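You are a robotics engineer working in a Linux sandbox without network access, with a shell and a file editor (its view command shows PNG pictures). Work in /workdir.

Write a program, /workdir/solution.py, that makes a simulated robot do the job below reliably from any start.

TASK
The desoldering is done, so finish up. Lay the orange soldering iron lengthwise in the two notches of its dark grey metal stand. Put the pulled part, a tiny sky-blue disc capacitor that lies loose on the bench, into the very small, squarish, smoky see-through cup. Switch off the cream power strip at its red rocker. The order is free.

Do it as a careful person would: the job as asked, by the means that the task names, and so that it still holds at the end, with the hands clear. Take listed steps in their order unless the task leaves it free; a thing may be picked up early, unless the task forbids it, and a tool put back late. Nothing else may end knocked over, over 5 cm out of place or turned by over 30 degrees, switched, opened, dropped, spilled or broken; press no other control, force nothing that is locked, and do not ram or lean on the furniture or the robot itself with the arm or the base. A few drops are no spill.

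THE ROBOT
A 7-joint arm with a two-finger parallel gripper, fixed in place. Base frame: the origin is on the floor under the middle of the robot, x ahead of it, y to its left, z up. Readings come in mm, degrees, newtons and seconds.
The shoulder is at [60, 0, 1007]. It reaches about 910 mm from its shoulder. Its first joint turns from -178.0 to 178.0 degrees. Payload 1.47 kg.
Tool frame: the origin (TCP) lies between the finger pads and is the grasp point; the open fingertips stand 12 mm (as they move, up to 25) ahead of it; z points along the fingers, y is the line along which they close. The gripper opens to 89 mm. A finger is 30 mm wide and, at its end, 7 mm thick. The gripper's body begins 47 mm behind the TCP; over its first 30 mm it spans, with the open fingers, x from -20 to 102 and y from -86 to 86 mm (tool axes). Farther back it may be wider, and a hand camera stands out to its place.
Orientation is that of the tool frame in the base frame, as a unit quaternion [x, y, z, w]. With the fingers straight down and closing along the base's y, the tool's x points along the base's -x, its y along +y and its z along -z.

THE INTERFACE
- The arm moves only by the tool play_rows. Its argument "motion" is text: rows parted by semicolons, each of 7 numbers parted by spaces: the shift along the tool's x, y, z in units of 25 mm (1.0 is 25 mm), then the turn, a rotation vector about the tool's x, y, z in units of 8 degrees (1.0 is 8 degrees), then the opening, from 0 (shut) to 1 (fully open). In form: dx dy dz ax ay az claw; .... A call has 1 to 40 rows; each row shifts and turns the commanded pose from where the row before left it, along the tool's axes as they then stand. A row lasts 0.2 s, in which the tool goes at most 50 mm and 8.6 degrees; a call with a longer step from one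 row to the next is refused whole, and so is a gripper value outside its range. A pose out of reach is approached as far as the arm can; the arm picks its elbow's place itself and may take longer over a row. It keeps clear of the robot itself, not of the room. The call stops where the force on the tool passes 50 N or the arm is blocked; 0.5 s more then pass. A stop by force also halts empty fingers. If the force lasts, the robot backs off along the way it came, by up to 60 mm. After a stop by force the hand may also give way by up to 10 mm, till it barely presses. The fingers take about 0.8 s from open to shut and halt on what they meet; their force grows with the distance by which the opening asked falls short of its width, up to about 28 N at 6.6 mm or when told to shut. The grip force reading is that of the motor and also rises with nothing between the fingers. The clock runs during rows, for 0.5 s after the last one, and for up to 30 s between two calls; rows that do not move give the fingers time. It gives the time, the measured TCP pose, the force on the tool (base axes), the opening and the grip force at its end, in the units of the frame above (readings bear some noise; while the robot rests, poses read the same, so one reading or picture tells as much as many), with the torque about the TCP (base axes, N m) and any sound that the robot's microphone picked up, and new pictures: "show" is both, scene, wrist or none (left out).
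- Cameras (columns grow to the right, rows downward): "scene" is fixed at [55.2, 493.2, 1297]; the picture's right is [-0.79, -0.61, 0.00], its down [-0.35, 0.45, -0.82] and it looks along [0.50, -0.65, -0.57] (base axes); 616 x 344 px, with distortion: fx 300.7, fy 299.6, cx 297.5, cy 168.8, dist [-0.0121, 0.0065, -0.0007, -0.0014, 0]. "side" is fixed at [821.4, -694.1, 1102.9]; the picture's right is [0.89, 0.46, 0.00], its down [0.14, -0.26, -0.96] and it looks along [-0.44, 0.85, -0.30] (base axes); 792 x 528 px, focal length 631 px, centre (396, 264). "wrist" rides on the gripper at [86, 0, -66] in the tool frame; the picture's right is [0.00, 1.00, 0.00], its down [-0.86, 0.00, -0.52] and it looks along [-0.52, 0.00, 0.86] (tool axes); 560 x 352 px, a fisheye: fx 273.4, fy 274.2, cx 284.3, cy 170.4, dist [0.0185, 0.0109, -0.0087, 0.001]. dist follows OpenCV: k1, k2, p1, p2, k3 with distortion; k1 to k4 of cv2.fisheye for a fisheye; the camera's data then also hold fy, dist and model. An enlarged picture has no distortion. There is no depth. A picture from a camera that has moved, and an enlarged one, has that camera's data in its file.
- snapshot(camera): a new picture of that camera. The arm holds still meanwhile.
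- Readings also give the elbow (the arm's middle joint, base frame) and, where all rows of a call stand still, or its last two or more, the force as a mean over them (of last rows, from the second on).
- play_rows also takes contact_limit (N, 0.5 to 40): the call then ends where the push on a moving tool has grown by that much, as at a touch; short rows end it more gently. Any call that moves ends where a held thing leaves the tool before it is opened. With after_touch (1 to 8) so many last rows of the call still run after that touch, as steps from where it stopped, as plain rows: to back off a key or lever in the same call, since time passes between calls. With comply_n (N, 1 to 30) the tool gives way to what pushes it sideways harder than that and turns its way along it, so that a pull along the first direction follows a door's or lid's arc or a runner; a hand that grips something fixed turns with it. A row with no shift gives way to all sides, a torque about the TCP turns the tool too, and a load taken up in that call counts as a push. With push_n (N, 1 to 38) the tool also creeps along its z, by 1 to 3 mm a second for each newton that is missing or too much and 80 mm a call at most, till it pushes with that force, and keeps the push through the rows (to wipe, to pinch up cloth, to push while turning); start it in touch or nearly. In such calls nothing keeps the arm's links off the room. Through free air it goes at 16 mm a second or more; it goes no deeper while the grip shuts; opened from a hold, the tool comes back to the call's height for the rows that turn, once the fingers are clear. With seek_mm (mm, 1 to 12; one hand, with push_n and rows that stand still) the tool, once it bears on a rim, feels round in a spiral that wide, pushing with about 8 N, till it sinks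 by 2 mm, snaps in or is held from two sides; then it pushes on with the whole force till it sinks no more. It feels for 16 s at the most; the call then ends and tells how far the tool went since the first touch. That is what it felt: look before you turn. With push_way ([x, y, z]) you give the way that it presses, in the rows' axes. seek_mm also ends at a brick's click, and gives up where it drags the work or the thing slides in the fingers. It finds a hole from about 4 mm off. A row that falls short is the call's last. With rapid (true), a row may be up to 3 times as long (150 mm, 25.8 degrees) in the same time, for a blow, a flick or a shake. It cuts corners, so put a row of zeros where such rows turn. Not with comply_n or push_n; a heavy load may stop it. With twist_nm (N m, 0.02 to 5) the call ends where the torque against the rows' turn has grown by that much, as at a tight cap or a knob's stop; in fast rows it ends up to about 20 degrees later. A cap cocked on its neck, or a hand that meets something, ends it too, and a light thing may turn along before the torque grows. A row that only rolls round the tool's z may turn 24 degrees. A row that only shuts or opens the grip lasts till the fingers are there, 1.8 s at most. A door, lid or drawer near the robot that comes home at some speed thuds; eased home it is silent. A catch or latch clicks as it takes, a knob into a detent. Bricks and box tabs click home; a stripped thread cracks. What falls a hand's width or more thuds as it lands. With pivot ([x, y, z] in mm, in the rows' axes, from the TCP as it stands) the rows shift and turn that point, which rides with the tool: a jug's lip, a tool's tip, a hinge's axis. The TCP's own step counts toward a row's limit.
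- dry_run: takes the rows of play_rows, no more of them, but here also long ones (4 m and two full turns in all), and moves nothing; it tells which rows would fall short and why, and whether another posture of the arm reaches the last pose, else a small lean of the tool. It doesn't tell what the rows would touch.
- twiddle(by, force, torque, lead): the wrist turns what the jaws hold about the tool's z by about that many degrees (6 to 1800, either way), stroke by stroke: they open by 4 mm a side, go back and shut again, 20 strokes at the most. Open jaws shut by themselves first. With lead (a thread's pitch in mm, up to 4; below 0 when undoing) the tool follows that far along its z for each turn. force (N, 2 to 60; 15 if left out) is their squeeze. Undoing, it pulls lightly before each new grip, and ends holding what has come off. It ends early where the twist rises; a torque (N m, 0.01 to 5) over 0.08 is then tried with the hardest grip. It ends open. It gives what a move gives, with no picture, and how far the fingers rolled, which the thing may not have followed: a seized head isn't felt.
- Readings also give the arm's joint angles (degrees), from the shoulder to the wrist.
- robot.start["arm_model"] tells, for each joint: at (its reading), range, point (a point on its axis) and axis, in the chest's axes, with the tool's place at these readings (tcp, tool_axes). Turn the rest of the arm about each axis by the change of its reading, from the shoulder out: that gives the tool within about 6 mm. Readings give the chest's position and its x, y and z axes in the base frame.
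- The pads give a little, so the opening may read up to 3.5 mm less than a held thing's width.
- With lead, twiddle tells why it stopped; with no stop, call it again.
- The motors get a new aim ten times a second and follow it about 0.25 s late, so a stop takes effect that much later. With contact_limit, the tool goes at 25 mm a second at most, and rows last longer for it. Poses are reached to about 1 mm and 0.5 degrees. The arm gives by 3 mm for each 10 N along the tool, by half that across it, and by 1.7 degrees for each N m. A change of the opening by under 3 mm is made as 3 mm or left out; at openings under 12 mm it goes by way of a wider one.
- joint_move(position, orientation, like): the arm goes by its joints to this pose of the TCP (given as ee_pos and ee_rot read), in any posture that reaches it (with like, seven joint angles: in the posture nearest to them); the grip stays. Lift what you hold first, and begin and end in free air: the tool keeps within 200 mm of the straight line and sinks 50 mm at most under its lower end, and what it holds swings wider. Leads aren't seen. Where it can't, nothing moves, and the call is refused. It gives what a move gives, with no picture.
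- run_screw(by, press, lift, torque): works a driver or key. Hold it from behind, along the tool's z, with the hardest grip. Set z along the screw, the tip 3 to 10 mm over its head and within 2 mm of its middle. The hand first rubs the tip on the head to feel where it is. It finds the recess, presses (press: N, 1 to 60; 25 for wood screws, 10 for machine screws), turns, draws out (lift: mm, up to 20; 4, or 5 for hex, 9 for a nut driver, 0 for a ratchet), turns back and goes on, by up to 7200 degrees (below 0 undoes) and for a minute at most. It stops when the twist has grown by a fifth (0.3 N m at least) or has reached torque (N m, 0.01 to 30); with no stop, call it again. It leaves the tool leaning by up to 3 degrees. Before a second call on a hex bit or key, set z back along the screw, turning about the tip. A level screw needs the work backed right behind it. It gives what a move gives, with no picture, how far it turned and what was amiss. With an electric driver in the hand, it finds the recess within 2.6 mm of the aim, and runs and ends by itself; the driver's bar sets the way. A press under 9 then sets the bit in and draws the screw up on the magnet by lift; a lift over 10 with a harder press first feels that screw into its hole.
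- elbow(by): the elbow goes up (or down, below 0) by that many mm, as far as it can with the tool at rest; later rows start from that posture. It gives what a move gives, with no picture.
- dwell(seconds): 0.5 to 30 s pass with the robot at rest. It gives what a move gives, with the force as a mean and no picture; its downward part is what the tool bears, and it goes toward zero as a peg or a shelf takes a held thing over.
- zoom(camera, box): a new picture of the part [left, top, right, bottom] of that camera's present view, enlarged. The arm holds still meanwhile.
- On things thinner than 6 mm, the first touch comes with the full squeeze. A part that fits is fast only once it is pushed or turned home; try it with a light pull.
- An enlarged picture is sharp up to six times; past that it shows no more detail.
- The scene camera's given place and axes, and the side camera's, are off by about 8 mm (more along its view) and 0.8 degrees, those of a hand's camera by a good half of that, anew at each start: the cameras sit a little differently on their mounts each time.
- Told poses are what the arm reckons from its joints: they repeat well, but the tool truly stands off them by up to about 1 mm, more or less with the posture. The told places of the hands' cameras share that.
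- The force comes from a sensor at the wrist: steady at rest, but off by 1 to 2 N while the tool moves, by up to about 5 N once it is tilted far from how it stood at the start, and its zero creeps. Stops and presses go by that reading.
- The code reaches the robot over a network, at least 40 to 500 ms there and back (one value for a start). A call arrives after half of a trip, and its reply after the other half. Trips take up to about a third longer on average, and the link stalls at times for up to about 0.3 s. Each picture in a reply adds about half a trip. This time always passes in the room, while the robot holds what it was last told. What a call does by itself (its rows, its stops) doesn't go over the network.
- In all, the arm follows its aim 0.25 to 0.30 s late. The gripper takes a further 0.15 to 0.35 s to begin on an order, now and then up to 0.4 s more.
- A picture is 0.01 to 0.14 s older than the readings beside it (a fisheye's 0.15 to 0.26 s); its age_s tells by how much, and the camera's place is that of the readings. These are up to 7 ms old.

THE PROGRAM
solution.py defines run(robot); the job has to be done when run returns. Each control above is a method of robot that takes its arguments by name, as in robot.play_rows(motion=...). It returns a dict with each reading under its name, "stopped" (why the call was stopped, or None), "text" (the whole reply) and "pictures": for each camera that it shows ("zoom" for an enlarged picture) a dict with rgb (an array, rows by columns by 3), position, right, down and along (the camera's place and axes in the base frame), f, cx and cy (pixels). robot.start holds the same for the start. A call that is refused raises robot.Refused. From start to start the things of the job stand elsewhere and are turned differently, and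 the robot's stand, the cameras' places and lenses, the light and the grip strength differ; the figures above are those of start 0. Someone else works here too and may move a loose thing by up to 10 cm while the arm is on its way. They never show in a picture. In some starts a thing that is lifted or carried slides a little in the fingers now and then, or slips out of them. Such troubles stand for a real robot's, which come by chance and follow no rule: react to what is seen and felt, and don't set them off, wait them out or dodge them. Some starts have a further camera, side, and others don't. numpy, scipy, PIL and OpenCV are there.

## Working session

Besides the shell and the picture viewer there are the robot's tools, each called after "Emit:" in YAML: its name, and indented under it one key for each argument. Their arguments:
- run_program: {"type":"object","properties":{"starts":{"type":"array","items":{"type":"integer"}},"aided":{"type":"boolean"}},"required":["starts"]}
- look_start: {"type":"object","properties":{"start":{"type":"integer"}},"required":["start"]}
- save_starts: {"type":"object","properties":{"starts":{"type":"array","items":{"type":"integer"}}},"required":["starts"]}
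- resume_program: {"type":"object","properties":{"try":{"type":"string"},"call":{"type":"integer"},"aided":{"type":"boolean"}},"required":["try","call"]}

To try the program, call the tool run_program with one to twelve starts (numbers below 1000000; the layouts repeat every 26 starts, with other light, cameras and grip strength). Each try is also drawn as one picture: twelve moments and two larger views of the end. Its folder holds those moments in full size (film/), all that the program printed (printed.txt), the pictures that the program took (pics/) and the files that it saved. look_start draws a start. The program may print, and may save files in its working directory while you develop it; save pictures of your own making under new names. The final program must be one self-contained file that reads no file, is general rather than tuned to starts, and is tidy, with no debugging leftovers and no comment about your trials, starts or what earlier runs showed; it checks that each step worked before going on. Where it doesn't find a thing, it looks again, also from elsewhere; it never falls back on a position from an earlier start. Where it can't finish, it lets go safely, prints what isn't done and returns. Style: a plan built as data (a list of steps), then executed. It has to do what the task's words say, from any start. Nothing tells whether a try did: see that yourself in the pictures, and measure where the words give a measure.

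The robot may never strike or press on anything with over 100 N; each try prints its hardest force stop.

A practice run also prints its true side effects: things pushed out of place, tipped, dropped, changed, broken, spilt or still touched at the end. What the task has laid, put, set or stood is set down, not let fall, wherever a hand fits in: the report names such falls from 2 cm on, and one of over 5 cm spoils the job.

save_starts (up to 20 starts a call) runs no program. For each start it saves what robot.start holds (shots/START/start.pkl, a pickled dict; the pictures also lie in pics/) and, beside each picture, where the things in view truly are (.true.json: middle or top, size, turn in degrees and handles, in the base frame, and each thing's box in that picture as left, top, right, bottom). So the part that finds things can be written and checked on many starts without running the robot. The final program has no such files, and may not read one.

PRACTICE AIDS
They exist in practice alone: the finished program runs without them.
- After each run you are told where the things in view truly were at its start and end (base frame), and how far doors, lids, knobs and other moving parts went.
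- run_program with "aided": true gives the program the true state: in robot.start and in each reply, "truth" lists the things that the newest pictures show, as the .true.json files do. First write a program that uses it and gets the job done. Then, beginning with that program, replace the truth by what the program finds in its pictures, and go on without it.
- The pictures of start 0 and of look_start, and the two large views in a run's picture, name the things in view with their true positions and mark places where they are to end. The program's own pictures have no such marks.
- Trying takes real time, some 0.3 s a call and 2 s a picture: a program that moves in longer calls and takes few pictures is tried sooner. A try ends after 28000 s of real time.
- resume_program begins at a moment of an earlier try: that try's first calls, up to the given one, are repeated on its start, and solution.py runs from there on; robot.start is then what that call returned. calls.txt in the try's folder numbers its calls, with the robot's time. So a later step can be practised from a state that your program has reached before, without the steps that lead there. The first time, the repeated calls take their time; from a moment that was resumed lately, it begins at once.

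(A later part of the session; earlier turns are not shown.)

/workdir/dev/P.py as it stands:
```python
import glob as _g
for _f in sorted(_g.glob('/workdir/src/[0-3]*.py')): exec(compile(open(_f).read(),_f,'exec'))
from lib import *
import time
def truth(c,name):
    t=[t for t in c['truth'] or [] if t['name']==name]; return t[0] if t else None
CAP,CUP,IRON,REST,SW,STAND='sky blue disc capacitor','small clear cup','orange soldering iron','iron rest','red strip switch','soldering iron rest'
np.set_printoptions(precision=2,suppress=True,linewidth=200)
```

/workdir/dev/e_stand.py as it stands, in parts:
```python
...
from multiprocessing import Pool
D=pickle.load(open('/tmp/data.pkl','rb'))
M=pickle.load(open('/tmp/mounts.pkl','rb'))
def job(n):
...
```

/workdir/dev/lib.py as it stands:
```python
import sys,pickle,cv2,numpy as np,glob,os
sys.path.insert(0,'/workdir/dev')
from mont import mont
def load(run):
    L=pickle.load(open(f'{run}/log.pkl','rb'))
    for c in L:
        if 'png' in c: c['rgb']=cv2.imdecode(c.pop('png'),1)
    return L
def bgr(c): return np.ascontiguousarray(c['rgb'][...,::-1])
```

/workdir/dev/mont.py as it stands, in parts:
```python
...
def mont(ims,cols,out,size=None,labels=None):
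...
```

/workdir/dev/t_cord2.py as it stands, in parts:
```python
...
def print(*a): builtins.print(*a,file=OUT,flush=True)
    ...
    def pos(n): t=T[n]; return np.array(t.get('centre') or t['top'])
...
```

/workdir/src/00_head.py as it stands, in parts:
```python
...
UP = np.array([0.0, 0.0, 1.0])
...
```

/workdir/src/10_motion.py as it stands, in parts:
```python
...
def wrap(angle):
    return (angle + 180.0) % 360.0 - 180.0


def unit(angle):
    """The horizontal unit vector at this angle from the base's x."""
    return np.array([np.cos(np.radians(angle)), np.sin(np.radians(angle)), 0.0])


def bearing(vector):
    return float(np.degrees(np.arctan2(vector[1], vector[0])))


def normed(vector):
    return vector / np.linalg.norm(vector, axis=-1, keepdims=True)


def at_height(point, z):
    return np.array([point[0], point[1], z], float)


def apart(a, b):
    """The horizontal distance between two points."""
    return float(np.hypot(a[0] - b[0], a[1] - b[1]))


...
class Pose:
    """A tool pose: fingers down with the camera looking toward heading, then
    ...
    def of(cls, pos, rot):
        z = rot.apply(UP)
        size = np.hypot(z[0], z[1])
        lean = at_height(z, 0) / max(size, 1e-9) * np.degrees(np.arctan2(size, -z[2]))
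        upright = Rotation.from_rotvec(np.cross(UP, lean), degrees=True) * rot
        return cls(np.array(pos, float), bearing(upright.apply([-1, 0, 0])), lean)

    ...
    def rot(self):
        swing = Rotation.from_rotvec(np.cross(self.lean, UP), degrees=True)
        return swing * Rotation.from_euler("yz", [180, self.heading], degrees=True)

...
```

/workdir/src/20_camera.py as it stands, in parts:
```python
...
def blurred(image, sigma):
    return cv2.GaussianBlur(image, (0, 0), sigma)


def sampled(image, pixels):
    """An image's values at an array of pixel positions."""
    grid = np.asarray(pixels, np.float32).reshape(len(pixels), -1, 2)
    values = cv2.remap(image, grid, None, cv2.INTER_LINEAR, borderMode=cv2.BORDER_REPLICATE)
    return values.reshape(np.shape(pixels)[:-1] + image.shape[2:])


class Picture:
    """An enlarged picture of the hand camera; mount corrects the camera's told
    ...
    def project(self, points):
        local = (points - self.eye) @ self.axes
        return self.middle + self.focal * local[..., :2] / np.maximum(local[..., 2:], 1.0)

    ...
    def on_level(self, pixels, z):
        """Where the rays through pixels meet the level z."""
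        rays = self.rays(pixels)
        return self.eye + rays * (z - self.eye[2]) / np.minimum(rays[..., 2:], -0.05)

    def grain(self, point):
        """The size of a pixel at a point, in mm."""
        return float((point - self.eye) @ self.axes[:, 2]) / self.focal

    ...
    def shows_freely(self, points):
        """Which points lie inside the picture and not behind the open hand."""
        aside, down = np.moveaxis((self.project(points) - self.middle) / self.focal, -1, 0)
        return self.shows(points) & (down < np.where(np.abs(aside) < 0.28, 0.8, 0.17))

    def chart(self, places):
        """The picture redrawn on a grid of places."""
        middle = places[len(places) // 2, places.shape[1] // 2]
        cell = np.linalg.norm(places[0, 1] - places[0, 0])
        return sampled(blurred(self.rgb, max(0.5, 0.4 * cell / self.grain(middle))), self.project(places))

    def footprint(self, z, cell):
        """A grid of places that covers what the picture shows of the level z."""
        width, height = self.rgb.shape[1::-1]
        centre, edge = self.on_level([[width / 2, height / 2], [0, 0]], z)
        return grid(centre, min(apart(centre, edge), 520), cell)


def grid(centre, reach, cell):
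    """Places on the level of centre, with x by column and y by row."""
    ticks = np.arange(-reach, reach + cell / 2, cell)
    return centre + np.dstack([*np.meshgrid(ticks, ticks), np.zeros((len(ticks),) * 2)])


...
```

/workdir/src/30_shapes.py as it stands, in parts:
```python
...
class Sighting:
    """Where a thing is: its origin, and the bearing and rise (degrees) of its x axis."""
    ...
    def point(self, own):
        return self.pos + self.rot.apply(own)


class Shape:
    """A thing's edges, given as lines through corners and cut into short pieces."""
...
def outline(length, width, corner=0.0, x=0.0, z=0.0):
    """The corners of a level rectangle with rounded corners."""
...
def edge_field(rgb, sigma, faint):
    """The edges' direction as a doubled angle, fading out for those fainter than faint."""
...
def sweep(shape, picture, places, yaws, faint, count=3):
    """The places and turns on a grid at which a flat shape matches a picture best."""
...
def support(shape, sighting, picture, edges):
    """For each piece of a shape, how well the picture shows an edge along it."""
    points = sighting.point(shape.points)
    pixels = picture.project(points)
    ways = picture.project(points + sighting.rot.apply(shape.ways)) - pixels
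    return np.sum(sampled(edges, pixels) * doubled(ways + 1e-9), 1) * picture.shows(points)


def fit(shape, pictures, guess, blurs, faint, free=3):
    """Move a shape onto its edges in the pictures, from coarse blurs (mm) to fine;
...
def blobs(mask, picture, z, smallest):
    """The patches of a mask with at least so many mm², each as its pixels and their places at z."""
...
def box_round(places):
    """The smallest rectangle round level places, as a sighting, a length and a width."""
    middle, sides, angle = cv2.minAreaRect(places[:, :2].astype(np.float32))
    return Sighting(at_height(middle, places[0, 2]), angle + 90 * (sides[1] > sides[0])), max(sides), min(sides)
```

```bash
cd /workdir/dev && cat > ../src/31_stand.py <<'E'

# --------------------------------------------------------------- the stand
# Its origin lies on the bench under its middle; x points to the narrow notch.

def notched_plate(x, floor, floor_width, horns):
    side = [(x, 28, 6), (x, 28, horns), (x, 25, horns), (x, floor_width / 2, floor)]
    return side + [(x, -y, z) for _, y, z in side[::-1]]


STAND_BASE = Shape(4, outline(200, 70, z=6))
STAND_GLINTS = np.array([(-80, 26.5, 58), (-80, -26.5, 58), (-80, 7, 33), (-80, -7, 33),
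                         (72, 26.5, 67), (72, -26.5, 67), (72, 0, 43)], float)
STAND_PLATES = Shape(3, *(notched_plate(x + face, *notch) for face in (-1.5, 1.5)
                          for x, *notch in ((-80, 33, 22, 58), (72, 43, 8, 67))))


def spot_stand(picture, bench):
    found = sweep(STAND_BASE, picture, picture.footprint(bench + 6, 3.0), np.arange(0, 180, 3), 0.1)
    return [replace(s, pos=at_height(s.pos, bench)) for s in found]

E
cat > e_stand2.py <<'E'
from P import *
from multiprocessing import Pool
D=pickle.load(open('/tmp/data.pkl','rb'))
M=pickle.load(open('/tmp/mounts.pkl','rb'))
def glint(s,p):
    g=np.sqrt(p.rgb.mean(2)); k=1/p.grain(s.pos)
    d=blurred(g,.9*k)-blurred(g,3.5*k); d=cv2.dilate(d,np.ones((5,5)))
    return np.tanh(sampled(d,p.project(s.point(STAND_GLINTS))))
def job(n):
    cv2.setNumThreads(1)
    L=D[n]; T=[truth(c,STAND) for c in L if truth(c,STAND)][0]; P=np.array(T['centre']); y=T['yaw']+90
    out=[];t=time.time()
    ps=[Picture(c,M[n]) for c in L if c['tag']=='stand'][:2]
    for pp in (ps[:1],ps[1:],ps):
        s=spot_stand(pp[0],720)[0]; s=fit(STAND_BASE,pp,s,(2,1,.6),.1)
        s.yaw=y+wrap(2*(s.yaw-y))/2; r=replace(s,yaw=s.yaw+180)
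        pl=[np.mean([support(STAND_PLATES,q,p,edge_field(p.rgb,1,.1)) for p in pp]) for q in (s,r)]
        gl=[np.mean([glint(q,p) for p in pp]) for q in (s,r)]
        out.append(f'{s.rot.inv().apply(s.pos-P)[:2]} {s.yaw-y:.1f} {s.score:.2f} pl {np.array(pl)} gl {np.array(gl)}')
    return n,' | '.join(out)
for r in Pool(2).map(job,sorted(D)): print(*r)
E
python3 e_stand2.py
```

```text
1 [0.09 0.43] 0.4 0.95 pl [0.6  0.16] gl [1.   0.52] | [ 0.03 -0.26] 0.3 0.87 pl [ 0.58 -0.02] gl [1.   0.16] | [-0.06  0.34] 0.5 0.91 pl [0.59 0.09] gl [1.   0.35]
2 [ 0.63 -0.07] -0.2 0.95 pl [0.61 0.14] gl [1.   0.46] | [0.41 0.12] -0.2 0.88 pl [0.57 0.03] gl [1.   0.23] | [0.45 0.02] -0.2 0.91 pl [0.6  0.09] gl [1.   0.34]
4 [1.04 0.2 ] -0.1 0.88 pl [0.54 0.2 ] gl [1.   0.45] | [ 1.08 -1.04] -0.0 0.80 pl [0.51 0.08] gl [1.   0.12] | [ 1.07 -0.24] -0.1 0.81 pl [0.5  0.13] gl [1.  0.3]
6 [-0.27  0.96] -0.4 0.94 pl [0.62 0.12] gl [1.   0.43] | [-0.28  0.41] -0.4 0.84 pl [0.51 0.11] gl [1.   0.39] | [-0.25  0.84] -0.3 0.89 pl [0.58 0.14] gl [1.   0.45]
7 [ 0.26 -0.11] 0.7 0.76 pl [0.37 0.15] gl [0.69 0.39] | [0.3  3.29] 0.6 0.72 pl [ 0.38 -0.  ] gl [0.49 0.01] | [0.9  2.55] 0.5 0.57 pl [0.27 0.05] gl [0.6  0.11]
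8 [0.76 0.14] 0.3 0.95 pl [0.59 0.19] gl [1.   0.49] | [ 1.1  -0.82] 0.2 0.88 pl [0.53 0.09] gl [ 1.   -0.07] | [ 0.74 -0.21] 0.3 0.91 pl [0.57 0.15] gl [1.   0.19]
9 [-1.21  0.18] -0.2 0.91 pl [0.62 0.22] gl [1.   0.36] | [-0.4  -0.24] -0.5 0.85 pl [0.61 0.14] gl [ 1.   -0.07] | [-0.7   0.03] -0.3 0.87 pl [0.62 0.17] gl [1.   0.17]
10 [ 0.38 -0.53] -0.3 0.94 pl [0.63 0.2 ] gl [1.   0.55] | [ 0.49 -0.66] -0.5 0.86 pl [0.62 0.17] gl [ 1.   -0.19] | [ 0.37 -0.65] -0.4 0.90 pl [0.62 0.18] gl [1.   0.18]
11 [0.64 1.07] 0.2 0.95 pl [0.58 0.21] gl [1.   0.49] | [0.55 0.19] 0.4 0.86 pl [0.6  0.07] gl [1.   0.05] | [0.56 0.85] 0.1 0.90 pl [0.58 0.14] gl [1.   0.28]
12 [-1.53  2.07] -0.4 0.88 pl [0.57 0.14] gl [1.   0.48] | [-2.1   3.51] -0.2 0.78 pl [0.45 0.19] gl [0.99 0.37] | [-1.6   2.59] -0.5 0.81 pl [0.51 0.15] gl [1.   0.42]
13 [ 1.3  -1.56] 0.3 0.90 pl [0.65 0.19] gl [1.   0.36] | [ 0.78 -1.7 ] 0.3 0.85 pl [0.68 0.25] gl [1.   0.43] | [ 0.94 -1.49] 0.2 0.87 pl [0.65 0.21] gl [1.   0.41]
14 [1.1  0.01] -0.3 0.93 pl [0.61 0.17] gl [1.   0.52] | [0.27 0.89] -0.2 0.85 pl [0.61 0.17] gl [ 1.   -0.07] | [0.67 0.44] -0.2 0.87 pl [0.61 0.16] gl [1.   0.25]
15 [-0.44  0.67] -0.2 0.94 pl [0.64 0.18] gl [1.   0.38] | [-1.18  0.89] 0.1 0.87 pl [0.56 0.14] gl [1.   0.48] | [-0.99  0.67] -0.1 0.90 pl [0.61 0.16] gl [1.   0.43]
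16 [0.21 0.41] -0.2 0.94 pl [0.61 0.15] gl [1.   0.55] | [ 0.3 -0.5] -0.0 0.87 pl [0.45 0.12] gl [1.   0.03] | [ 0.22 -0.08] -0.0 0.90 pl [0.55 0.12] gl [1.   0.29]
17 [ 0.78 -0.6 ] 0.2 0.95 pl [0.64 0.09] gl [1.   0.55] | [ 0.57 -1.38] 0.0 0.87 pl [0.49 0.07] gl [ 1.   -0.09] | [ 0.51 -1.  ] 0.2 0.90 pl [0.56 0.08] gl [1.   0.23]
18 [0.05 1.42] 0.4 0.90 pl [0.53 0.22] gl [1.   0.37] | [0.58 0.32] 0.6 0.82 pl [0.59 0.08] gl [1.   0.27] | [0.32 0.9 ] 0.5 0.83 pl [0.54 0.14] gl [1.   0.33]
19 [ 0.82 -1.55] 0.3 0.95 pl [0.67 0.14] gl [1.   0.37] | [ 1.35 -1.28] 0.3 0.84 pl [0.67 0.15] gl [1.   0.54] | [ 0.96 -1.4 ] 0.3 0.89 pl [0.68 0.14] gl [1.   0.46]
20 [1.64 0.82] -0.2 0.83 pl [0.56 0.22] gl [0.99 0.5 ] | [ 3.12 -1.52] -0.4 0.76 pl [0.53 0.01] gl [0.45 0.15] | [ 2.44 -1.21] -0.2 0.70 pl [0.44 0.1 ] gl [0.82 0.35]
21 [-0.62 -0.57] -0.0 0.94 pl [0.57 0.2 ] gl [1.   0.48] | [ 0.2  -0.75] -0.2 0.88 pl [0.54 0.08] gl [ 1.  -0.1] | [-0.4  -0.65] -0.1 0.91 pl [0.58 0.13] gl [1.   0.17]
22 [0.08 0.4 ] 0.1 0.92 pl [0.63 0.19] gl [1.   0.46] | [0.03 0.02] -0.0 0.83 pl [0.58 0.1 ] gl [ 1.   -0.05] | [0.16 0.26] 0.1 0.87 pl [0.61 0.15] gl [1.   0.21]
23 [1.06 0.25] -0.4 0.93 pl [0.61 0.17] gl [1.  0.3] | [1.8  0.41] -0.0 0.85 pl [0.6  0.23] gl [1.   0.53] | [0.69 0.43] -0.0 0.88 pl [0.61 0.24] gl [1.   0.42]
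24 [-0.17  0.18] -0.5 0.87 pl [0.6  0.12] gl [1.   0.26] | [0.25 0.6 ] -0.2 0.83 pl [0.59 0.08] gl [ 1.   -0.05] | [ 0.12 -0.06] -0.5 0.86 pl [0.59 0.11] gl [1.   0.12]
25 [-0.2  -0.67] -0.2 0.93 pl [0.61 0.18] gl [1.   0.49] | [0.17 0.85] -0.2 0.83 pl [0.37 0.03] gl [1.   0.22] | [ 0.01 -0.01] -0.2 0.85 pl [0.5 0.1] gl [1.  0.3]
26 [-0.13 -0.46] -0.4 0.84 pl [0.52 0.15] gl [1.   0.13] | [-2.58 -1.71] -0.0 0.73 pl [0.36 0.14] gl [0.99 0.54] | [-0.24 -0.96] -0.6 0.77 pl [0.5  0.15] gl [1.   0.25]
29 [-0.36 -1.4 ] 0.0 0.94 pl [0.59 0.12] gl [1.   0.52] | [-0.73 -2.16] 0.0 0.88 pl [0.57 0.11] gl [1.   0.12] | [-0.58 -1.75] 0.1 0.91 pl [0.58 0.11] gl [1.   0.34]
31 [-0.16 -2.21] 0.0 0.95 pl [0.59 0.17] gl [1.  0.5] | [ 0.12 -0.54] -0.4 0.86 pl [0.61 0.1 ] gl [ 1.   -0.04] | [ 0.1 -1.5] -0.2 0.87 pl [0.57 0.15] gl [1.   0.26]
```

```bash
cd /workdir/dev && cat > e_cup0.py <<'E'
from P import *
D=pickle.load(open('/tmp/data.pkl','rb'))
M=pickle.load(open('/tmp/mounts.pkl','rb'))
R={}
for n in (1,2,9,14,21,22):
    c=[c for c in D[n] if c['tag']=='cup_full'][0]; p=Picture(c,M[n]); T=truth(c,CUP)
    for size in (31,31.5,32,32.5):
        for corner in (6,7,8,9,10):
            s=fit(Shape(1,outline(size,size,corner,z=20)),[p],Sighting(at_height(T['centre'],720),T['yaw']),(1,.4,.2),.05)
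            R.setdefault((size,corner),[]).append(s.score)
for k,v in R.items(): print(k,np.array(v),np.mean(v).round(2))
ims=[];lab=[]
for n in sorted(D):
    for c in D[n][:4]+[c for c in D[n] if c['tag']=='cup'][:1]:
        T=[truth(c,CUP) for c in D[n] if truth(c,CUP)][0]; p=Picture(c,M[n]); P=at_height(T['centre'],740)
        if p.shows_freely(P): ims.append(p.chart(grid(P,40,.6))[...,::-1].astype(np.uint8)); lab.append(f"{n} {c['tag']}")
mont(ims,13,'m.png',None,lab)
E
python3 e_cup0.py
```

```text
(31, 6) [0.73 0.65 0.68 0.62 0.74 0.76] 0.7
(31, 7) [0.71 0.63 0.63 0.56 0.74 0.74] 0.67
(31, 8) [0.65 0.55 0.57 0.48 0.71 0.7 ] 0.61
(31, 9) [0.5  0.44 0.45 0.5  0.64 0.6 ] 0.52
(31, 10) [0.5  0.41 0.43 0.42 0.57 0.56] 0.48
(31.5, 6) [0.7  0.66 0.71 0.72 0.69 0.72] 0.7
(31.5, 7) [0.73 0.7  0.72 0.73 0.77 0.74] 0.73
(31.5, 8) [0.76 0.71 0.7  0.7  0.78 0.77] 0.74
(31.5, 9) [0.7  0.62 0.65 0.59 0.77 0.72] 0.67
(31.5, 10) [0.59 0.52 0.54 0.49 0.68 0.63] 0.57
(32, 6) [0.86 0.75 0.8  0.66 0.88 0.88] 0.81
(32, 7) [0.85 0.71 0.77 0.57 0.89 0.88] 0.78
(32, 8) [0.67 0.49 0.53 0.72 0.73 0.72] 0.64
(32, 9) [0.65 0.61 0.67 0.69 0.68 0.67] 0.66
(32, 10) [0.66 0.55 0.63 0.6  0.73 0.6 ] 0.63
(32.5, 6) [0.87 0.84 0.88 0.88 0.8  0.85] 0.85
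(32.5, 7) [0.93 0.92 0.93 0.9  0.93 0.94] 0.93
(32.5, 8) [0.91 0.87 0.88 0.8  0.92 0.93] 0.88
(32.5, 9) [0.73 0.64 0.67 0.66 0.76 0.77] 0.71
(32.5, 10) [0.63 0.61 0.61 0.62 0.67 0.66] 0.64
```

View /workdir/dev/m.png

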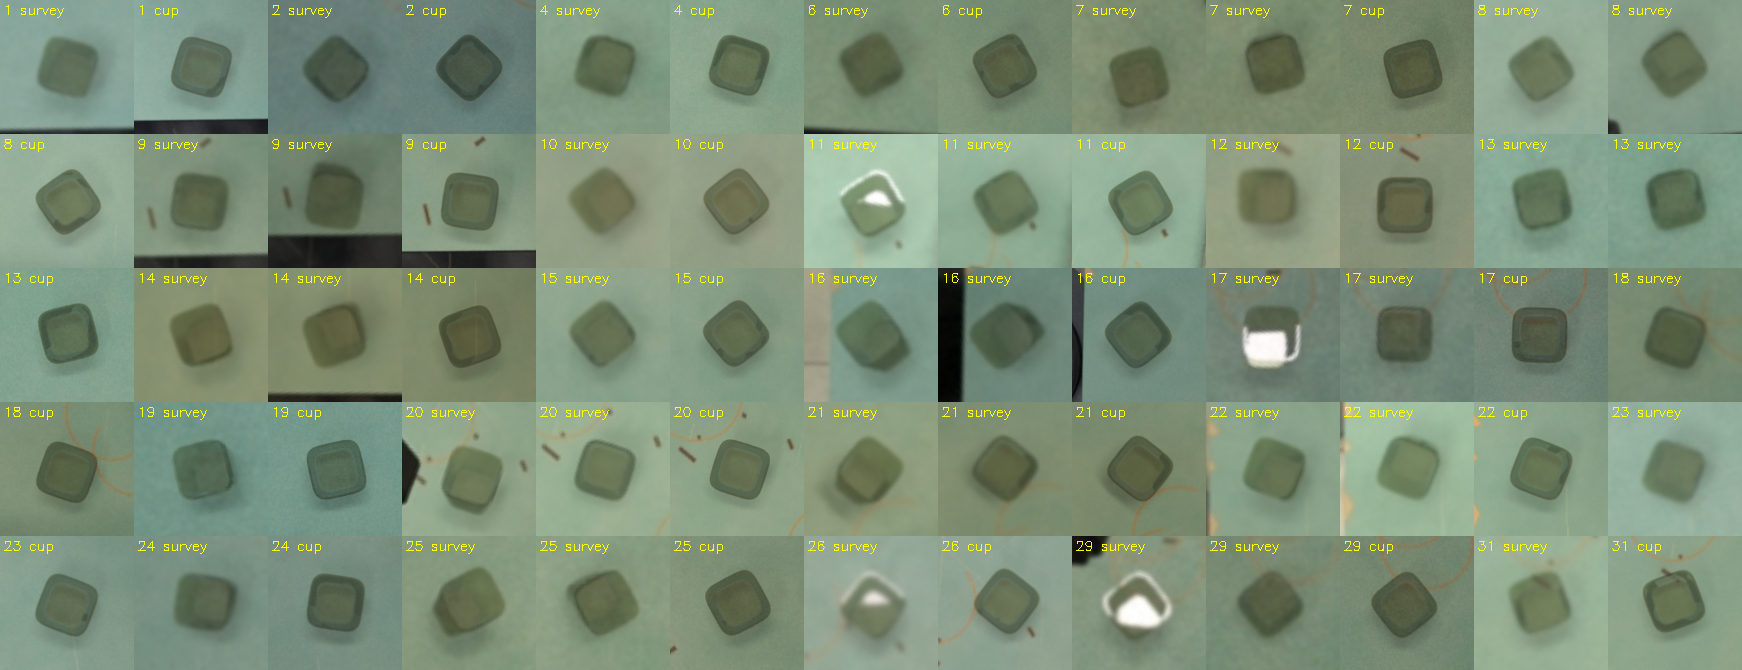

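```bash
cd /workdir/dev && cat > ../src/31_stand.py <<'E'

# --------------------------------------------------------------- the stand
# Its origin lies on the bench under its middle; x points to the narrow notch.

def notched_plate(x, floor, floor_width, horns):
    side = [(x, 28, 6), (x, 28, horns), (x, 25, horns), (x, floor_width / 2, floor)]
    return side + [(x, -y, z) for _, y, z in side[::-1]]


STAND_BASE = Shape(4, outline(200, 70, z=6))
STAND_PLATES = Shape(3, *(notched_plate(x + face, *notch) for face in (-1.5, 1.5)
                          for x, *notch in ((-80, 33, 22, 58), (72, 43, 8, 67))))


def spot_stand(picture, bench):
    """Grey rectangles of the stand's size."""
    for found in sweep(STAND_BASE, picture, picture.footprint(bench + 6, 3.0), np.arange(0, 180, 3), 0.1):
        middle = colours(picture, found, outline(90, 40) + outline(45, 20))
        busy = np.std(np.log(middle + 10), 0).max()
        yield replace(found, pos=at_height(found.pos, bench), score=found.score - max(0, busy - 0.2))


def measure_stand(picture, guess):
    base = fit(STAND_BASE, [picture], guess, (3, 1.2, 0.6), 0.1)
    edges = edge_field(picture.rgb, 1.0, 0.1)
    ways = [replace(base, yaw=base.yaw + turn) for turn in (0, 180)]
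    plates = [support(STAND_PLATES, way, picture, edges).mean() for way in ways]
    if base.score > 0.55 and max(plates) > max(0.28, min(plates) + 0.1):
        return ways[np.argmax(plates)]
    return None

E
cat >> ../src/30_shapes.py <<'E'

def ring(radius, count=24, x=0.0, z=0.0):
    return [[x, 0, z] + radius * unit(angle) for angle in np.linspace(0, 360, count + 1)]


def colours(picture, sighting, points):
    """The picture's colours at points given in a thing's own frame."""
    return sampled(picture.rgb, picture.project(sighting.point(points)))

E
cat > ../src/32_cup.py <<'E'

# ----------------------------------------------------------------- the cup
# Its origin lies on the bench under its middle.

CUP_HEIGHT = 20.0
CUP_RIM = Shape(1.5, outline(32.5, 32.5, corner=7, z=CUP_HEIGHT))


def cup_tint(picture, cup):
    """How far a place is from looking like a smoky pane over its surroundings."""
    inside = np.median(colours(picture, cup, ring(7, z=10) + ring(11, z=15)), 0)
    around = np.median(colours(picture, cup, ring(30)), 0)
    passed = np.log((inside + 5) / (around + 5))
    return float(np.linalg.norm(passed - [-0.27, -0.3, -0.43])), passed


def spot_cup(picture, bench):
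    places = picture.footprint(bench + CUP_HEIGHT, 1.5)
    for found in sweep(CUP_RIM, picture, places, np.arange(0, 90, 10), 0.08, count=8):
        found.pos[2] = bench
        yield found

E
cat > e_cup.py <<'E'
from P import *
from multiprocessing import Pool
D=pickle.load(open('/tmp/data.pkl','rb'))
M=pickle.load(open('/tmp/mounts.pkl','rb'))
def job(n):
    cv2.setNumThreads(1)
    L=D[n]; T=[truth(c,CUP) for c in L if truth(c,CUP)][0]; P=np.array(T['centre'])
    out=[];t=time.time()
    for tag in ('survey','cup'):
        f=sorted([(s,cup_tint(Picture(c,M[n]),s)) for c in L if c['tag']==tag for s in spot_cup(Picture(c,M[n]),720)],key=lambda s:-s[0].score)
        out.append(' '.join((f'*{k[1]}' if apart(s.pos,P)<15 else '')+f'{s.score:.2f}/{k[0]:.2f}' for s,k in f[:6 if tag=='survey' else 3]))
    return n,out,round(time.time()-t)
for r in Pool(2).map(job,sorted(D)): print(r)
E
python3 e_cup.py
```

```text
(1, ['*[-0.34 -0.39 -0.52]0.87/0.15 0.85/1.31 0.78/0.22 0.78/1.47 0.78/0.92 0.76/0.23', '*[-0.31 -0.37 -0.5 ]0.89/0.11 *[-0.29 -0.35 -0.47]0.55/0.07 0.55/1.08'], 3)
(2, ['*[-0.3  -0.35 -0.49]0.86/0.09 0.76/0.73 0.76/0.81 0.76/0.75 0.76/0.81 0.74/1.25', '*[-0.34 -0.37 -0.49]0.90/0.12 *[-0.3  -0.34 -0.45]0.46/0.05 *[-0.31 -0.38 -0.5 ]0.38/0.12'], 2)
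(4, ['*[-0.31 -0.36 -0.48]0.86/0.08 0.77/1.07 0.77/0.73 0.77/0.98 0.77/1.01 0.74/1.10', '*[-0.33 -0.35 -0.49]0.89/0.09 0.42/0.24 0.34/0.27'], 2)
(6, ['*[-0.32 -0.38 -0.5 ]0.89/0.12 0.79/0.87 0.78/0.26 0.77/0.36 0.73/1.03 0.72/1.59', '*[-0.3  -0.36 -0.48]0.88/0.08 *[-0.28 -0.35 -0.47]0.51/0.06 0.49/0.18'], 2)
(7, ['*[-0.3  -0.37 -0.5 ]0.87/0.10 *[-0.32 -0.37 -0.5 ]0.86/0.11 0.80/3.71 0.79/0.99 0.78/0.70 0.78/0.65', '*[-0.34 -0.38 -0.51]0.88/0.13 *[-0.3  -0.34 -0.48]0.41/0.07 0.35/0.15'], 2)
(8, ['*[-0.28 -0.33 -0.49]0.88/0.07 *[-0.31 -0.34 -0.51]0.87/0.10 0.82/1.05 0.80/1.47 0.78/1.05 0.77/0.86', '*[-0.31 -0.34 -0.5 ]0.90/0.09 *[-0.27 -0.32 -0.48]0.52/0.05 0.51/0.89'], 2)
(9, ['*[-0.34 -0.38 -0.53]0.88/0.15 *[-0.32 -0.36 -0.5 ]0.83/0.10 0.80/1.09 0.79/3.49 0.78/0.80 0.78/0.75', '*[-0.34 -0.37 -0.52]0.89/0.13 0.59/0.19 0.57/0.23'], 2)
(10, ['*[-0.26 -0.31 -0.46]0.88/0.04 0.79/0.33 0.78/1.12 0.77/0.25 0.77/1.45 0.74/1.09', '*[-0.28 -0.33 -0.49]0.89/0.07 *[-0.27 -0.31 -0.46]0.43/0.03 *[-0.28 -0.33 -0.46]0.42/0.05'], 2)
(11, ['*[-0.32 -0.35 -0.48]0.90/0.09 0.78/0.68 0.77/0.78 0.77/0.93 0.75/1.20 0.75/0.39', '*[-0.32 -0.34 -0.5 ]0.91/0.10 0.51/0.75 *[-0.3  -0.31 -0.46]0.46/0.04'], 2)
(12, ['*[-0.27 -0.33 -0.47]0.84/0.05 0.79/0.34 0.78/0.70 0.77/1.33 0.77/0.39 0.75/1.12', '*[-0.27 -0.32 -0.48]0.89/0.05 0.52/0.17 0.42/0.33'], 2)
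(13, ['*[-0.32 -0.35 -0.49]0.88/0.10 *[-0.32 -0.35 -0.5 ]0.87/0.10 0.79/1.03 0.78/0.69 0.76/0.66 0.75/3.41', '*[-0.33 -0.36 -0.51]0.90/0.12 *[-0.33 -0.34 -0.5 ]0.60/0.10 0.44/0.14'], 2)
(14, ['*[-0.3  -0.36 -0.5 ]0.88/0.10 0.85/1.23 0.80/3.70 0.77/1.45 0.76/0.65 0.75/0.57', '*[-0.27 -0.34 -0.47]0.90/0.06 *[-0.3  -0.35 -0.49]0.58/0.08 0.53/1.14'], 2)
(15, ['*[-0.31 -0.35 -0.5 ]0.89/0.10 0.79/0.85 0.78/1.09 0.78/1.04 0.77/1.05 0.77/0.78', '*[-0.29 -0.35 -0.49]0.90/0.08 *[-0.29 -0.36 -0.5 ]0.48/0.09 *[-0.28 -0.34 -0.48]0.45/0.07'], 2)
(16, ['*[-0.3  -0.33 -0.48]0.78/0.07 0.77/1.58 0.77/0.55 0.77/0.78 0.76/0.84 *[-0.3  -0.35 -0.49]0.76/0.09', '*[-0.29 -0.34 -0.49]0.91/0.07 0.50/1.47 0.45/0.45'], 2)
(17, ['*[-0.31 -0.37 -0.51]0.89/0.12 0.76/0.84 0.75/1.08 0.74/1.26 *[0.79 0.64 0.74]0.73/1.83 0.72/3.42', '*[-0.3  -0.36 -0.5 ]0.88/0.10 *[-0.3  -0.36 -0.49]0.46/0.09 0.33/1.12'], 2)
(18, ['*[-0.36 -0.36 -0.5 ]0.89/0.13 0.78/3.42 0.77/0.89 0.77/0.85 0.74/1.28 0.74/1.33', '*[-0.33 -0.35 -0.49]0.89/0.10 *[-0.3  -0.31 -0.43]0.41/0.04 0.34/0.69'], 2)
(19, ['*[-0.32 -0.35 -0.48]0.85/0.09 0.77/1.43 0.75/0.60 0.74/0.40 0.73/0.92 0.73/1.59', '*[-0.31 -0.34 -0.48]0.88/0.08 *[-0.29 -0.32 -0.44]0.52/0.03 0.45/0.28'], 2)
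(20, ['*[-0.34 -0.36 -0.49]0.90/0.11 0.84/1.15 0.79/1.09 0.78/0.89 0.77/1.01 0.77/0.99', '*[-0.33 -0.36 -0.51]0.90/0.12 *[-0.34 -0.37 -0.51]0.36/0.13 0.36/0.59'], 2)
(21, ['*[-0.3  -0.33 -0.48]0.88/0.07 *[-0.31 -0.32 -0.45]0.79/0.05 0.78/1.91 0.78/0.73 0.78/1.41 0.77/1.08', '*[-0.29 -0.34 -0.48]0.88/0.07 *[-0.28 -0.32 -0.46]0.46/0.04 0.34/0.59'], 2)
(22, ['*[-0.31 -0.34 -0.5 ]0.88/0.09 *[-0.3  -0.33 -0.49]0.88/0.07 0.78/0.79 0.77/0.81 0.76/3.19 0.73/1.32', '*[-0.3  -0.33 -0.49]0.90/0.08 *[-0.31 -0.33 -0.48]0.58/0.07 0.56/0.66'], 2)
(23, ['*[-0.33 -0.35 -0.5 ]0.88/0.10 0.78/0.21 0.78/0.89 0.78/0.82 0.77/0.63 0.74/1.37', '*[-0.32 -0.35 -0.49]0.90/0.10 *[-0.29 -0.35 -0.48]0.51/0.07 0.44/0.73'], 2)
(24, ['*[-0.29 -0.35 -0.48]0.86/0.07 0.79/0.75 0.78/0.86 0.77/0.51 0.75/0.37 0.73/3.07', '*[-0.3  -0.35 -0.5 ]0.91/0.09 *[-0.27 -0.33 -0.47]0.57/0.05 0.52/1.36'], 2)
(25, ['*[-0.31 -0.37 -0.51]0.86/0.11 *[-0.27 -0.34 -0.46]0.79/0.05 0.77/0.93 0.75/3.42 0.73/1.47 0.73/0.85', '*[-0.31 -0.36 -0.49]0.90/0.09 0.57/0.20 *[-0.3  -0.34 -0.49]0.57/0.08'], 2)
(26, ['*[-0.26 -0.3  -0.44]0.81/0.02 0.78/0.58 0.78/0.83 0.77/1.01 0.73/1.22 0.71/3.07', '*[-0.31 -0.33 -0.48]0.90/0.07 *[-0.29 -0.32 -0.47]0.37/0.05 *[-0.29 -0.32 -0.47]0.29/0.05'], 2)
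(29, ['*[-0.33 -0.37 -0.5 ]0.89/0.11 0.83/1.52 0.80/3.80 0.79/1.34 0.79/1.20 0.78/0.18', '*[-0.32 -0.37 -0.51]0.90/0.12 *[-0.3  -0.34 -0.47]0.41/0.06 *[-0.31 -0.36 -0.5 ]0.38/0.10'], 2)
(31, ['*[-0.28 -0.32 -0.48]0.87/0.05 0.79/0.62 0.78/1.03 0.76/0.75 0.75/3.27 0.72/1.79', '*[-0.28 -0.32 -0.47]0.85/0.05 *[-0.28 -0.31 -0.48]0.45/0.05 *[-0.29 -0.33 -0.49]0.33/0.07'], 3)
```

```bash
cd /workdir/dev && cat > ../src/32_cup.py <<'E'

# ----------------------------------------------------------------- the cup
# Its origin lies on the bench under its middle.

CUP_HEIGHT = 20.0
CUP_RIM = Shape(1.5, outline(32.5, 32.5, corner=7, z=CUP_HEIGHT))
CUP_TINT = np.log([0.73, 0.70, 0.61])


def spot_cup(picture, bench):
    """Rounded squares of the cup's size, best where the ground shows through dimmed."""
    places = picture.footprint(bench + CUP_HEIGHT, 1.5)
    for found in sweep(CUP_RIM, picture, places, np.arange(0, 90, 10), 0.08, count=8):
        cup = replace(found, pos=at_height(found.pos, bench))
        inside = np.median(colours(picture, cup, ring(7, z=10) + ring(11, z=15)), 0)
        around = np.median(colours(picture, cup, ring(30)), 0)
        off_tint = np.linalg.norm(np.log((inside + 5) / (around + 5)) - CUP_TINT)
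        yield replace(cup, score=found.score - 0.4 * min(off_tint, 0.5))


def measure_cup(picture, guess):
    cup = fit(CUP_RIM, [picture], guess, (1.2, 0.5, 0.3), 0.05)
    return cup if cup.score > 0.7 else None

E
cat > ../src/33_cap.py <<'E'

# ----------------------------------------------------------- the capacitor
# Its origin is the middle of its disc; x points along its leads.

DISC_WIDTH, DISC_MIDDLE = 9.0, 2.0
LEADS = Shape(0.5, *([(5.5, y, -0.8), (10.5, y, -0.8)] for y in (-3.1, -2.3, 2.3, 3.1)))


def blueness(rgb):
    return (rgb[..., 2] - rgb[..., 0]) / (rgb[..., 2] + rgb[..., 0] + 10)


def blue_discs(picture, z):
    """Blue spots of the disc's size, each with the pixel of its middle."""
    smooth = blurred(picture.rgb, 0.8)
    mask = (blueness(smooth) > 0.33) & (smooth[..., 2] > 1.05 * smooth[..., 1])
    for pixels, places in blobs(mask, picture, z, 12):
        disc, length, width = box_round(places)
        grain = picture.grain(disc.pos)
        if 6 - 2 * grain < length < 12 + grain:
            moments = cv2.moments(cv2.convexHull(pixels.astype(np.int32)))
            if moments["m00"] > 0:
                middle = np.array([moments["m10"], moments["m01"]]) / moments["m00"]
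                yield replace(disc, pos=picture.on_level(middle, z), score=(width + grain) / (length + grain)), middle


def spot_capacitor(picture, bench):
    """Small blue discs, best where they are round and lie by themselves."""
    for disc, _ in blue_discs(picture, bench + DISC_MIDDLE):
        around = colours(picture, disc, ring(14) + ring(20))
        busy = np.percentile(np.abs(np.log(around + 10) - np.log(np.median(around, 0) + 10)).max(1), 80)
        own = colours(picture, disc, ring(2.5))
        yield replace(disc, score=0.3 * disc.score + np.mean(blueness(own)) + 0.3 - min(busy, 0.6)
                      - np.mean(blueness(around) > 0.3))


def leads_bearing(picture, disc):
    edges = edge_field(picture.rgb, max(0.8, 0.25 / picture.grain(disc.pos)), 0.1)
    yaws = np.arange(0, 360, 3.0)
    sc=[support(LEADS, replace(disc, yaw=yaw), picture, edges).mean() for yaw in yaws]
    return yaws[np.argmax(sc)],max(sc)

E
cat > e_cap.py <<'E'
from P import *
from multiprocessing import Pool
D=pickle.load(open('/tmp/data.pkl','rb'))
M=pickle.load(open('/tmp/mounts.pkl','rb'))
def job(n):
    cv2.setNumThreads(1)
    L=D[n]; T=[truth(c,CAP) for c in L if truth(c,CAP)][0]; P=np.array(T['centre'])+3.5*unit(T['yaw'])
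    out=[];t=time.time()
    for tag in ('survey','cap_far','cap'):
        f=sorted([(s,c) for c in L if c['tag']==tag for s in spot_capacitor(Picture(c,M[n]),720)],key=lambda s:-s[0].score)
        out.append(' '.join((f'*' if apart(s.pos,P)<15 else '')+f'{s.score:.2f}' for s,c in f[:5]))
        if tag!='survey':
            y,sc=leads_bearing(Picture(f[0][1],M[n]),f[0][0]); out.append(f"{wrap(y-T['yaw']-180):.0f} {sc:.2f}")
    U=[truth(c,CUP) for c in L if truth(c,CUP)][0]
    for tag in ('cup','cup_hover','cup_full'):
        p=Picture([c for c in L if c['tag']==tag][0],M[n])
        s=max(spot_cup(p,720),key=lambda s:s.score); m=fit(CUP_RIM, [p], s, (1.2, 0.5, 0.3), 0.05)
        out.append(f"{s.score:.2f} {m.score:.2f} {apart(m.pos,U['centre']):.1f}")
        if tag=='cup_full': out.append([round(apart(d.pos,m.pos)) for d,_ in blue_discs(p,724)])
    c=[c for c in L if c['tag']=='cap_held'][0]; p=Picture(c,M[n]); po=Pose.of(c['tcp'],Rotation.from_quat(c['quat']))
    out.append([po.rot.inv().apply(d.pos-po.pos).round(1) for d,_ in blue_discs(p,c['tcp'][2]-23.5)])
    return n,out
for r in Pool(2).map(job,sorted(D)): print(r[0],*r[1],sep=' | ')
E
python3 e_cap.py
```

```text
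1 | *0.98 *0.94 0.72 0.55 | *1.01 | -2 0.21 | *0.98 | -2 0.64 | 0.89 0.93 0.2 | 0.81 0.93 0.4 | 0.87 0.94 0.4 | [5] | [array([ 5. , -1. , 23.5])]
2 | *1.04 *1.00 *0.98 0.63 0.30 | *1.06 | -2 0.23 | *1.05 | -2 0.79 | 0.89 0.93 0.4 | 0.76 0.87 1.5 | 0.87 0.93 0.5 | [6] | [array([-3.1, -0. , 23.5])]
4 | *0.97 *0.96 *0.90 0.16 0.15 | *1.03 | -6 0.10 | *1.04 | 0 0.65 | 0.89 0.93 1.7 | 0.76 0.83 1.5 | 0.87 0.92 0.8 | [3] | [array([-0.7,  0.1, 23.5])]
6 | *0.97 *0.90 0.71 -0.00 | *1.01 | 0 0.16 | *1.01 | 0 0.65 | 0.88 0.93 0.6 | 0.87 0.90 0.4 | 0.86 0.93 0.7 | [6] | [array([ 4.6,  0.5, 23.5])]
7 | *0.97 *0.85 0.55 0.04 | *1.00 | 1 0.13 | *1.00 | 1 0.55 | 0.87 0.91 3.6 | 0.81 0.50 5.2 | 0.85 0.59 3.9 | [3] | [array([10.6, -3.4, 23.5])]
8 | *0.96 *0.92 0.50 0.28 0.16 | *0.91 | 6 0.23 | *0.94 | -3 0.62 | 0.89 0.94 0.8 | 0.44 0.88 1.6 | 0.88 0.94 0.5 | [4] | [array([-4.4,  0.3, 23.5])]
9 | *0.96 *0.93 *0.92 0.65 0.58 | *0.99 | -2 0.28 | *1.00 | -2 0.76 | 0.88 0.93 0.6 | 0.58 0.82 0.4 | 0.86 0.94 0.8 | [6] | [array([-1.1, -0. , 23.5])]
10 | 0.25 0.24 0.22 0.17 | *0.90 | -18 0.12 | *0.93 | -3 0.63 | 0.87 0.93 0.6 | 0.79 0.92 0.6 | 0.88 0.94 0.2 | [1] | [array([ 3.9,  0.1, 23.5])]
11 | *1.02 *0.91 0.64 0.02 -0.07 | *0.93 | -4 0.16 | *0.95 | -1 0.74 | 0.90 0.94 1.5 | 0.73 0.90 1.4 | 0.88 0.95 1.4 | [4] | [array([-2.2, -0. , 23.5])]
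12 | 0.62 0.11 | *0.95 | 9 0.07 | *0.94 | -3 0.68 | 0.87 0.92 2.8 | 0.75 0.81 3.2 | 0.89 0.86 2.5 | [5] | [array([-8.9,  1.6, 23.5])]
13 | *1.02 *1.00 | *1.02 | 7 0.13 | *1.03 | -2 0.76 | 0.89 0.93 1.1 | 0.70 0.78 0.5 | 0.89 0.93 1.4 | [5] | [array([-4. ,  0.5, 23.5])]
14 | *0.89 *0.82 0.22 0.17 | *0.96 | -3 0.24 | *0.96 | 0 0.62 | 0.88 0.93 1.1 | 0.81 0.90 1.2 | 0.87 0.93 1.3 | [2] | [array([ 3.9, -0.4, 23.5])]
15 | *0.97 *0.92 *0.91 | *0.96 | 5 0.16 | *1.00 | -1 0.73 | 0.89 0.93 1.1 | 0.75 0.84 0.7 | 0.88 0.94 1.1 | [2] | [array([-5.1,  0. , 23.5])]
16 | *1.00 *0.97 *0.95 0.72 0.70 | *1.03 | -1 0.27 | *1.03 | -1 0.76 | 0.90 0.93 0.5 | 0.69 0.86 1.3 | 0.90 0.92 0.5 | [5] | [array([-2.8, -0.3, 23.5])]
17 | *1.02 *0.97 | *1.03 | -1 0.34 | *0.99 | -1 0.70 | 0.87 0.92 0.9 | 0.78 0.79 2.2 | 0.86 0.93 1.2 | [4] | [array([-4.8,  0.2, 23.5])]
18 | *1.00 *0.97 0.05 | *1.02 | 6 0.12 | *1.01 | -3 0.69 | 0.89 0.93 2.0 | 0.66 0.87 1.9 | 0.86 0.91 1.3 | [5] | [array([-2.6, -1.6, 23.5])]
19 | *1.03 *0.95 *0.78 0.74 0.73 | *1.05 | 4 0.18 | *1.06 | -2 0.66 | 0.87 0.93 0.9 | 0.76 0.91 0.1 | 0.87 0.94 0.7 | [3] | [array([ 3.7,  0.3, 23.5])]
20 | *0.96 *0.96 *0.93 -0.08 -0.09 | *1.01 | 0 0.43 | *0.97 | 0 0.74 | 0.89 0.93 1.6 | 0.74 0.70 1.5 | 0.87 0.88 2.3 | [3] | [array([-0.5, -1.3, 23.5])]
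21 | *0.97 *0.82 *0.76 0.70 0.30 | *1.01 | -23 0.09 | *1.00 | -2 0.62 | 0.87 0.93 0.6 | 0.73 0.91 1.3 | 0.88 0.94 0.9 | [2] | [array([ 5.6, -0.9, 23.5])]
22 | *0.92 *0.89 0.25 -0.06 | *0.96 | 0 0.20 | *0.97 | -3 0.71 | 0.89 0.94 0.2 | 0.67 0.90 0.6 | 0.88 0.94 0.7 | [3] | [array([-3.2, -0.2, 23.5])]
23 | *0.93 *0.92 0.26 0.23 0.20 | *0.96 | 6 0.13 | *0.95 | 0 0.69 | 0.90 0.93 1.2 | 0.85 0.92 1.0 | 0.88 0.94 0.9 | [3] | [array([ 3.8, -1.3, 23.5])]
24 | *0.92 *0.88 0.75 | *1.03 | 1 0.12 | *1.03 | -2 0.61 | 0.90 0.93 0.4 | 0.79 0.91 0.6 | 0.88 0.94 0.8 | [3] | [array([ 5.1, -0.5, 23.5])]
25 | *0.96 *0.83 0.15 | *0.93 | 5 0.24 | *0.96 | -1 0.66 | 0.90 0.91 0.6 | 0.82 0.72 0.8 | 0.87 0.84 0.4 | [4] | [array([ 2.9,  0.8, 23.5])]
26 |  | *0.92 | 30 0.15 | *0.95 | -3 0.53 | 0.89 0.93 1.5 | 0.70 0.82 1.9 | 0.89 0.93 1.7 | [6] | [array([ 8.6, -0.9, 23.5])]
29 | *0.96 *0.94 *0.86 0.69 0.66 | *1.01 | 8 0.15 | *0.99 | -1 0.70 | 0.89 0.92 2.0 | 0.86 0.90 1.5 | 0.87 0.93 1.9 | [6] | [array([ 2.3,  0.6, 23.5])]
31 | *0.93 *0.88 -0.12 -0.13 | *0.97 | 6 0.03 | *0.98 | -3 0.59 | 0.83 0.90 1.5 | 0.74 0.93 1.4 | 0.85 0.93 1.7 | [4] | [array([ 4.2,  0.8, 23.5])]
```

```bash
cd /workdir/dev && cat > e_sw0.py <<'E'
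from P import *
D=pickle.load(open('/tmp/data.pkl','rb'))
M=pickle.load(open('/tmp/mounts.pkl','rb'))
ims=[];lab=[]
for n in (1,9,14,22):
  for tag,k,sl in (('switch',2,1),('switch_off',0,-1)):
    c=[c for c in D[n] if c['tag']==tag][k]; p=Picture(c,M[n]); T=truth(c,SW); on=normed(np.cross(T['axis'],UP))
    s=Sighting(np.array(T['pivot'],float),bearing(on),-12*sl)
    t=np.arange(-15,15.01,.0625); g=np.dstack([*np.meshgrid(t,t),np.full((len(t),)*2,6.)])
    im=sampled(p.rgb,p.project(s.point(g.reshape(-1,3)).reshape(g.shape)))[...,::-1].astype(np.uint8).copy()
    for q in range(0,481,16):
        im[q,:6+10*(q%80==0)]=255; im[:6+10*(q%80==0),q]=255
    ims.append(im); lab.append(f"{n} {tag} {T['now']}")
mont(ims,4,'m.png',None,lab)
ims=[];lab=[]
for n in sorted(D):
    for c in D[n][:5]:
        T=[truth(c,SW) for c in D[n] if truth(c,SW)][0]; p=Picture(c,M[n]); P=at_height(T['centre'],755)
        if p.shows_freely(P): ims.append(p.chart(grid(P,45,.7))[...,::-1].astype(np.uint8)); lab.append(f"{n} {c['tag']}")
mont(ims,14,'m2.png',None,lab)
E
python3 e_sw0.py
```

```text
(no output)
```

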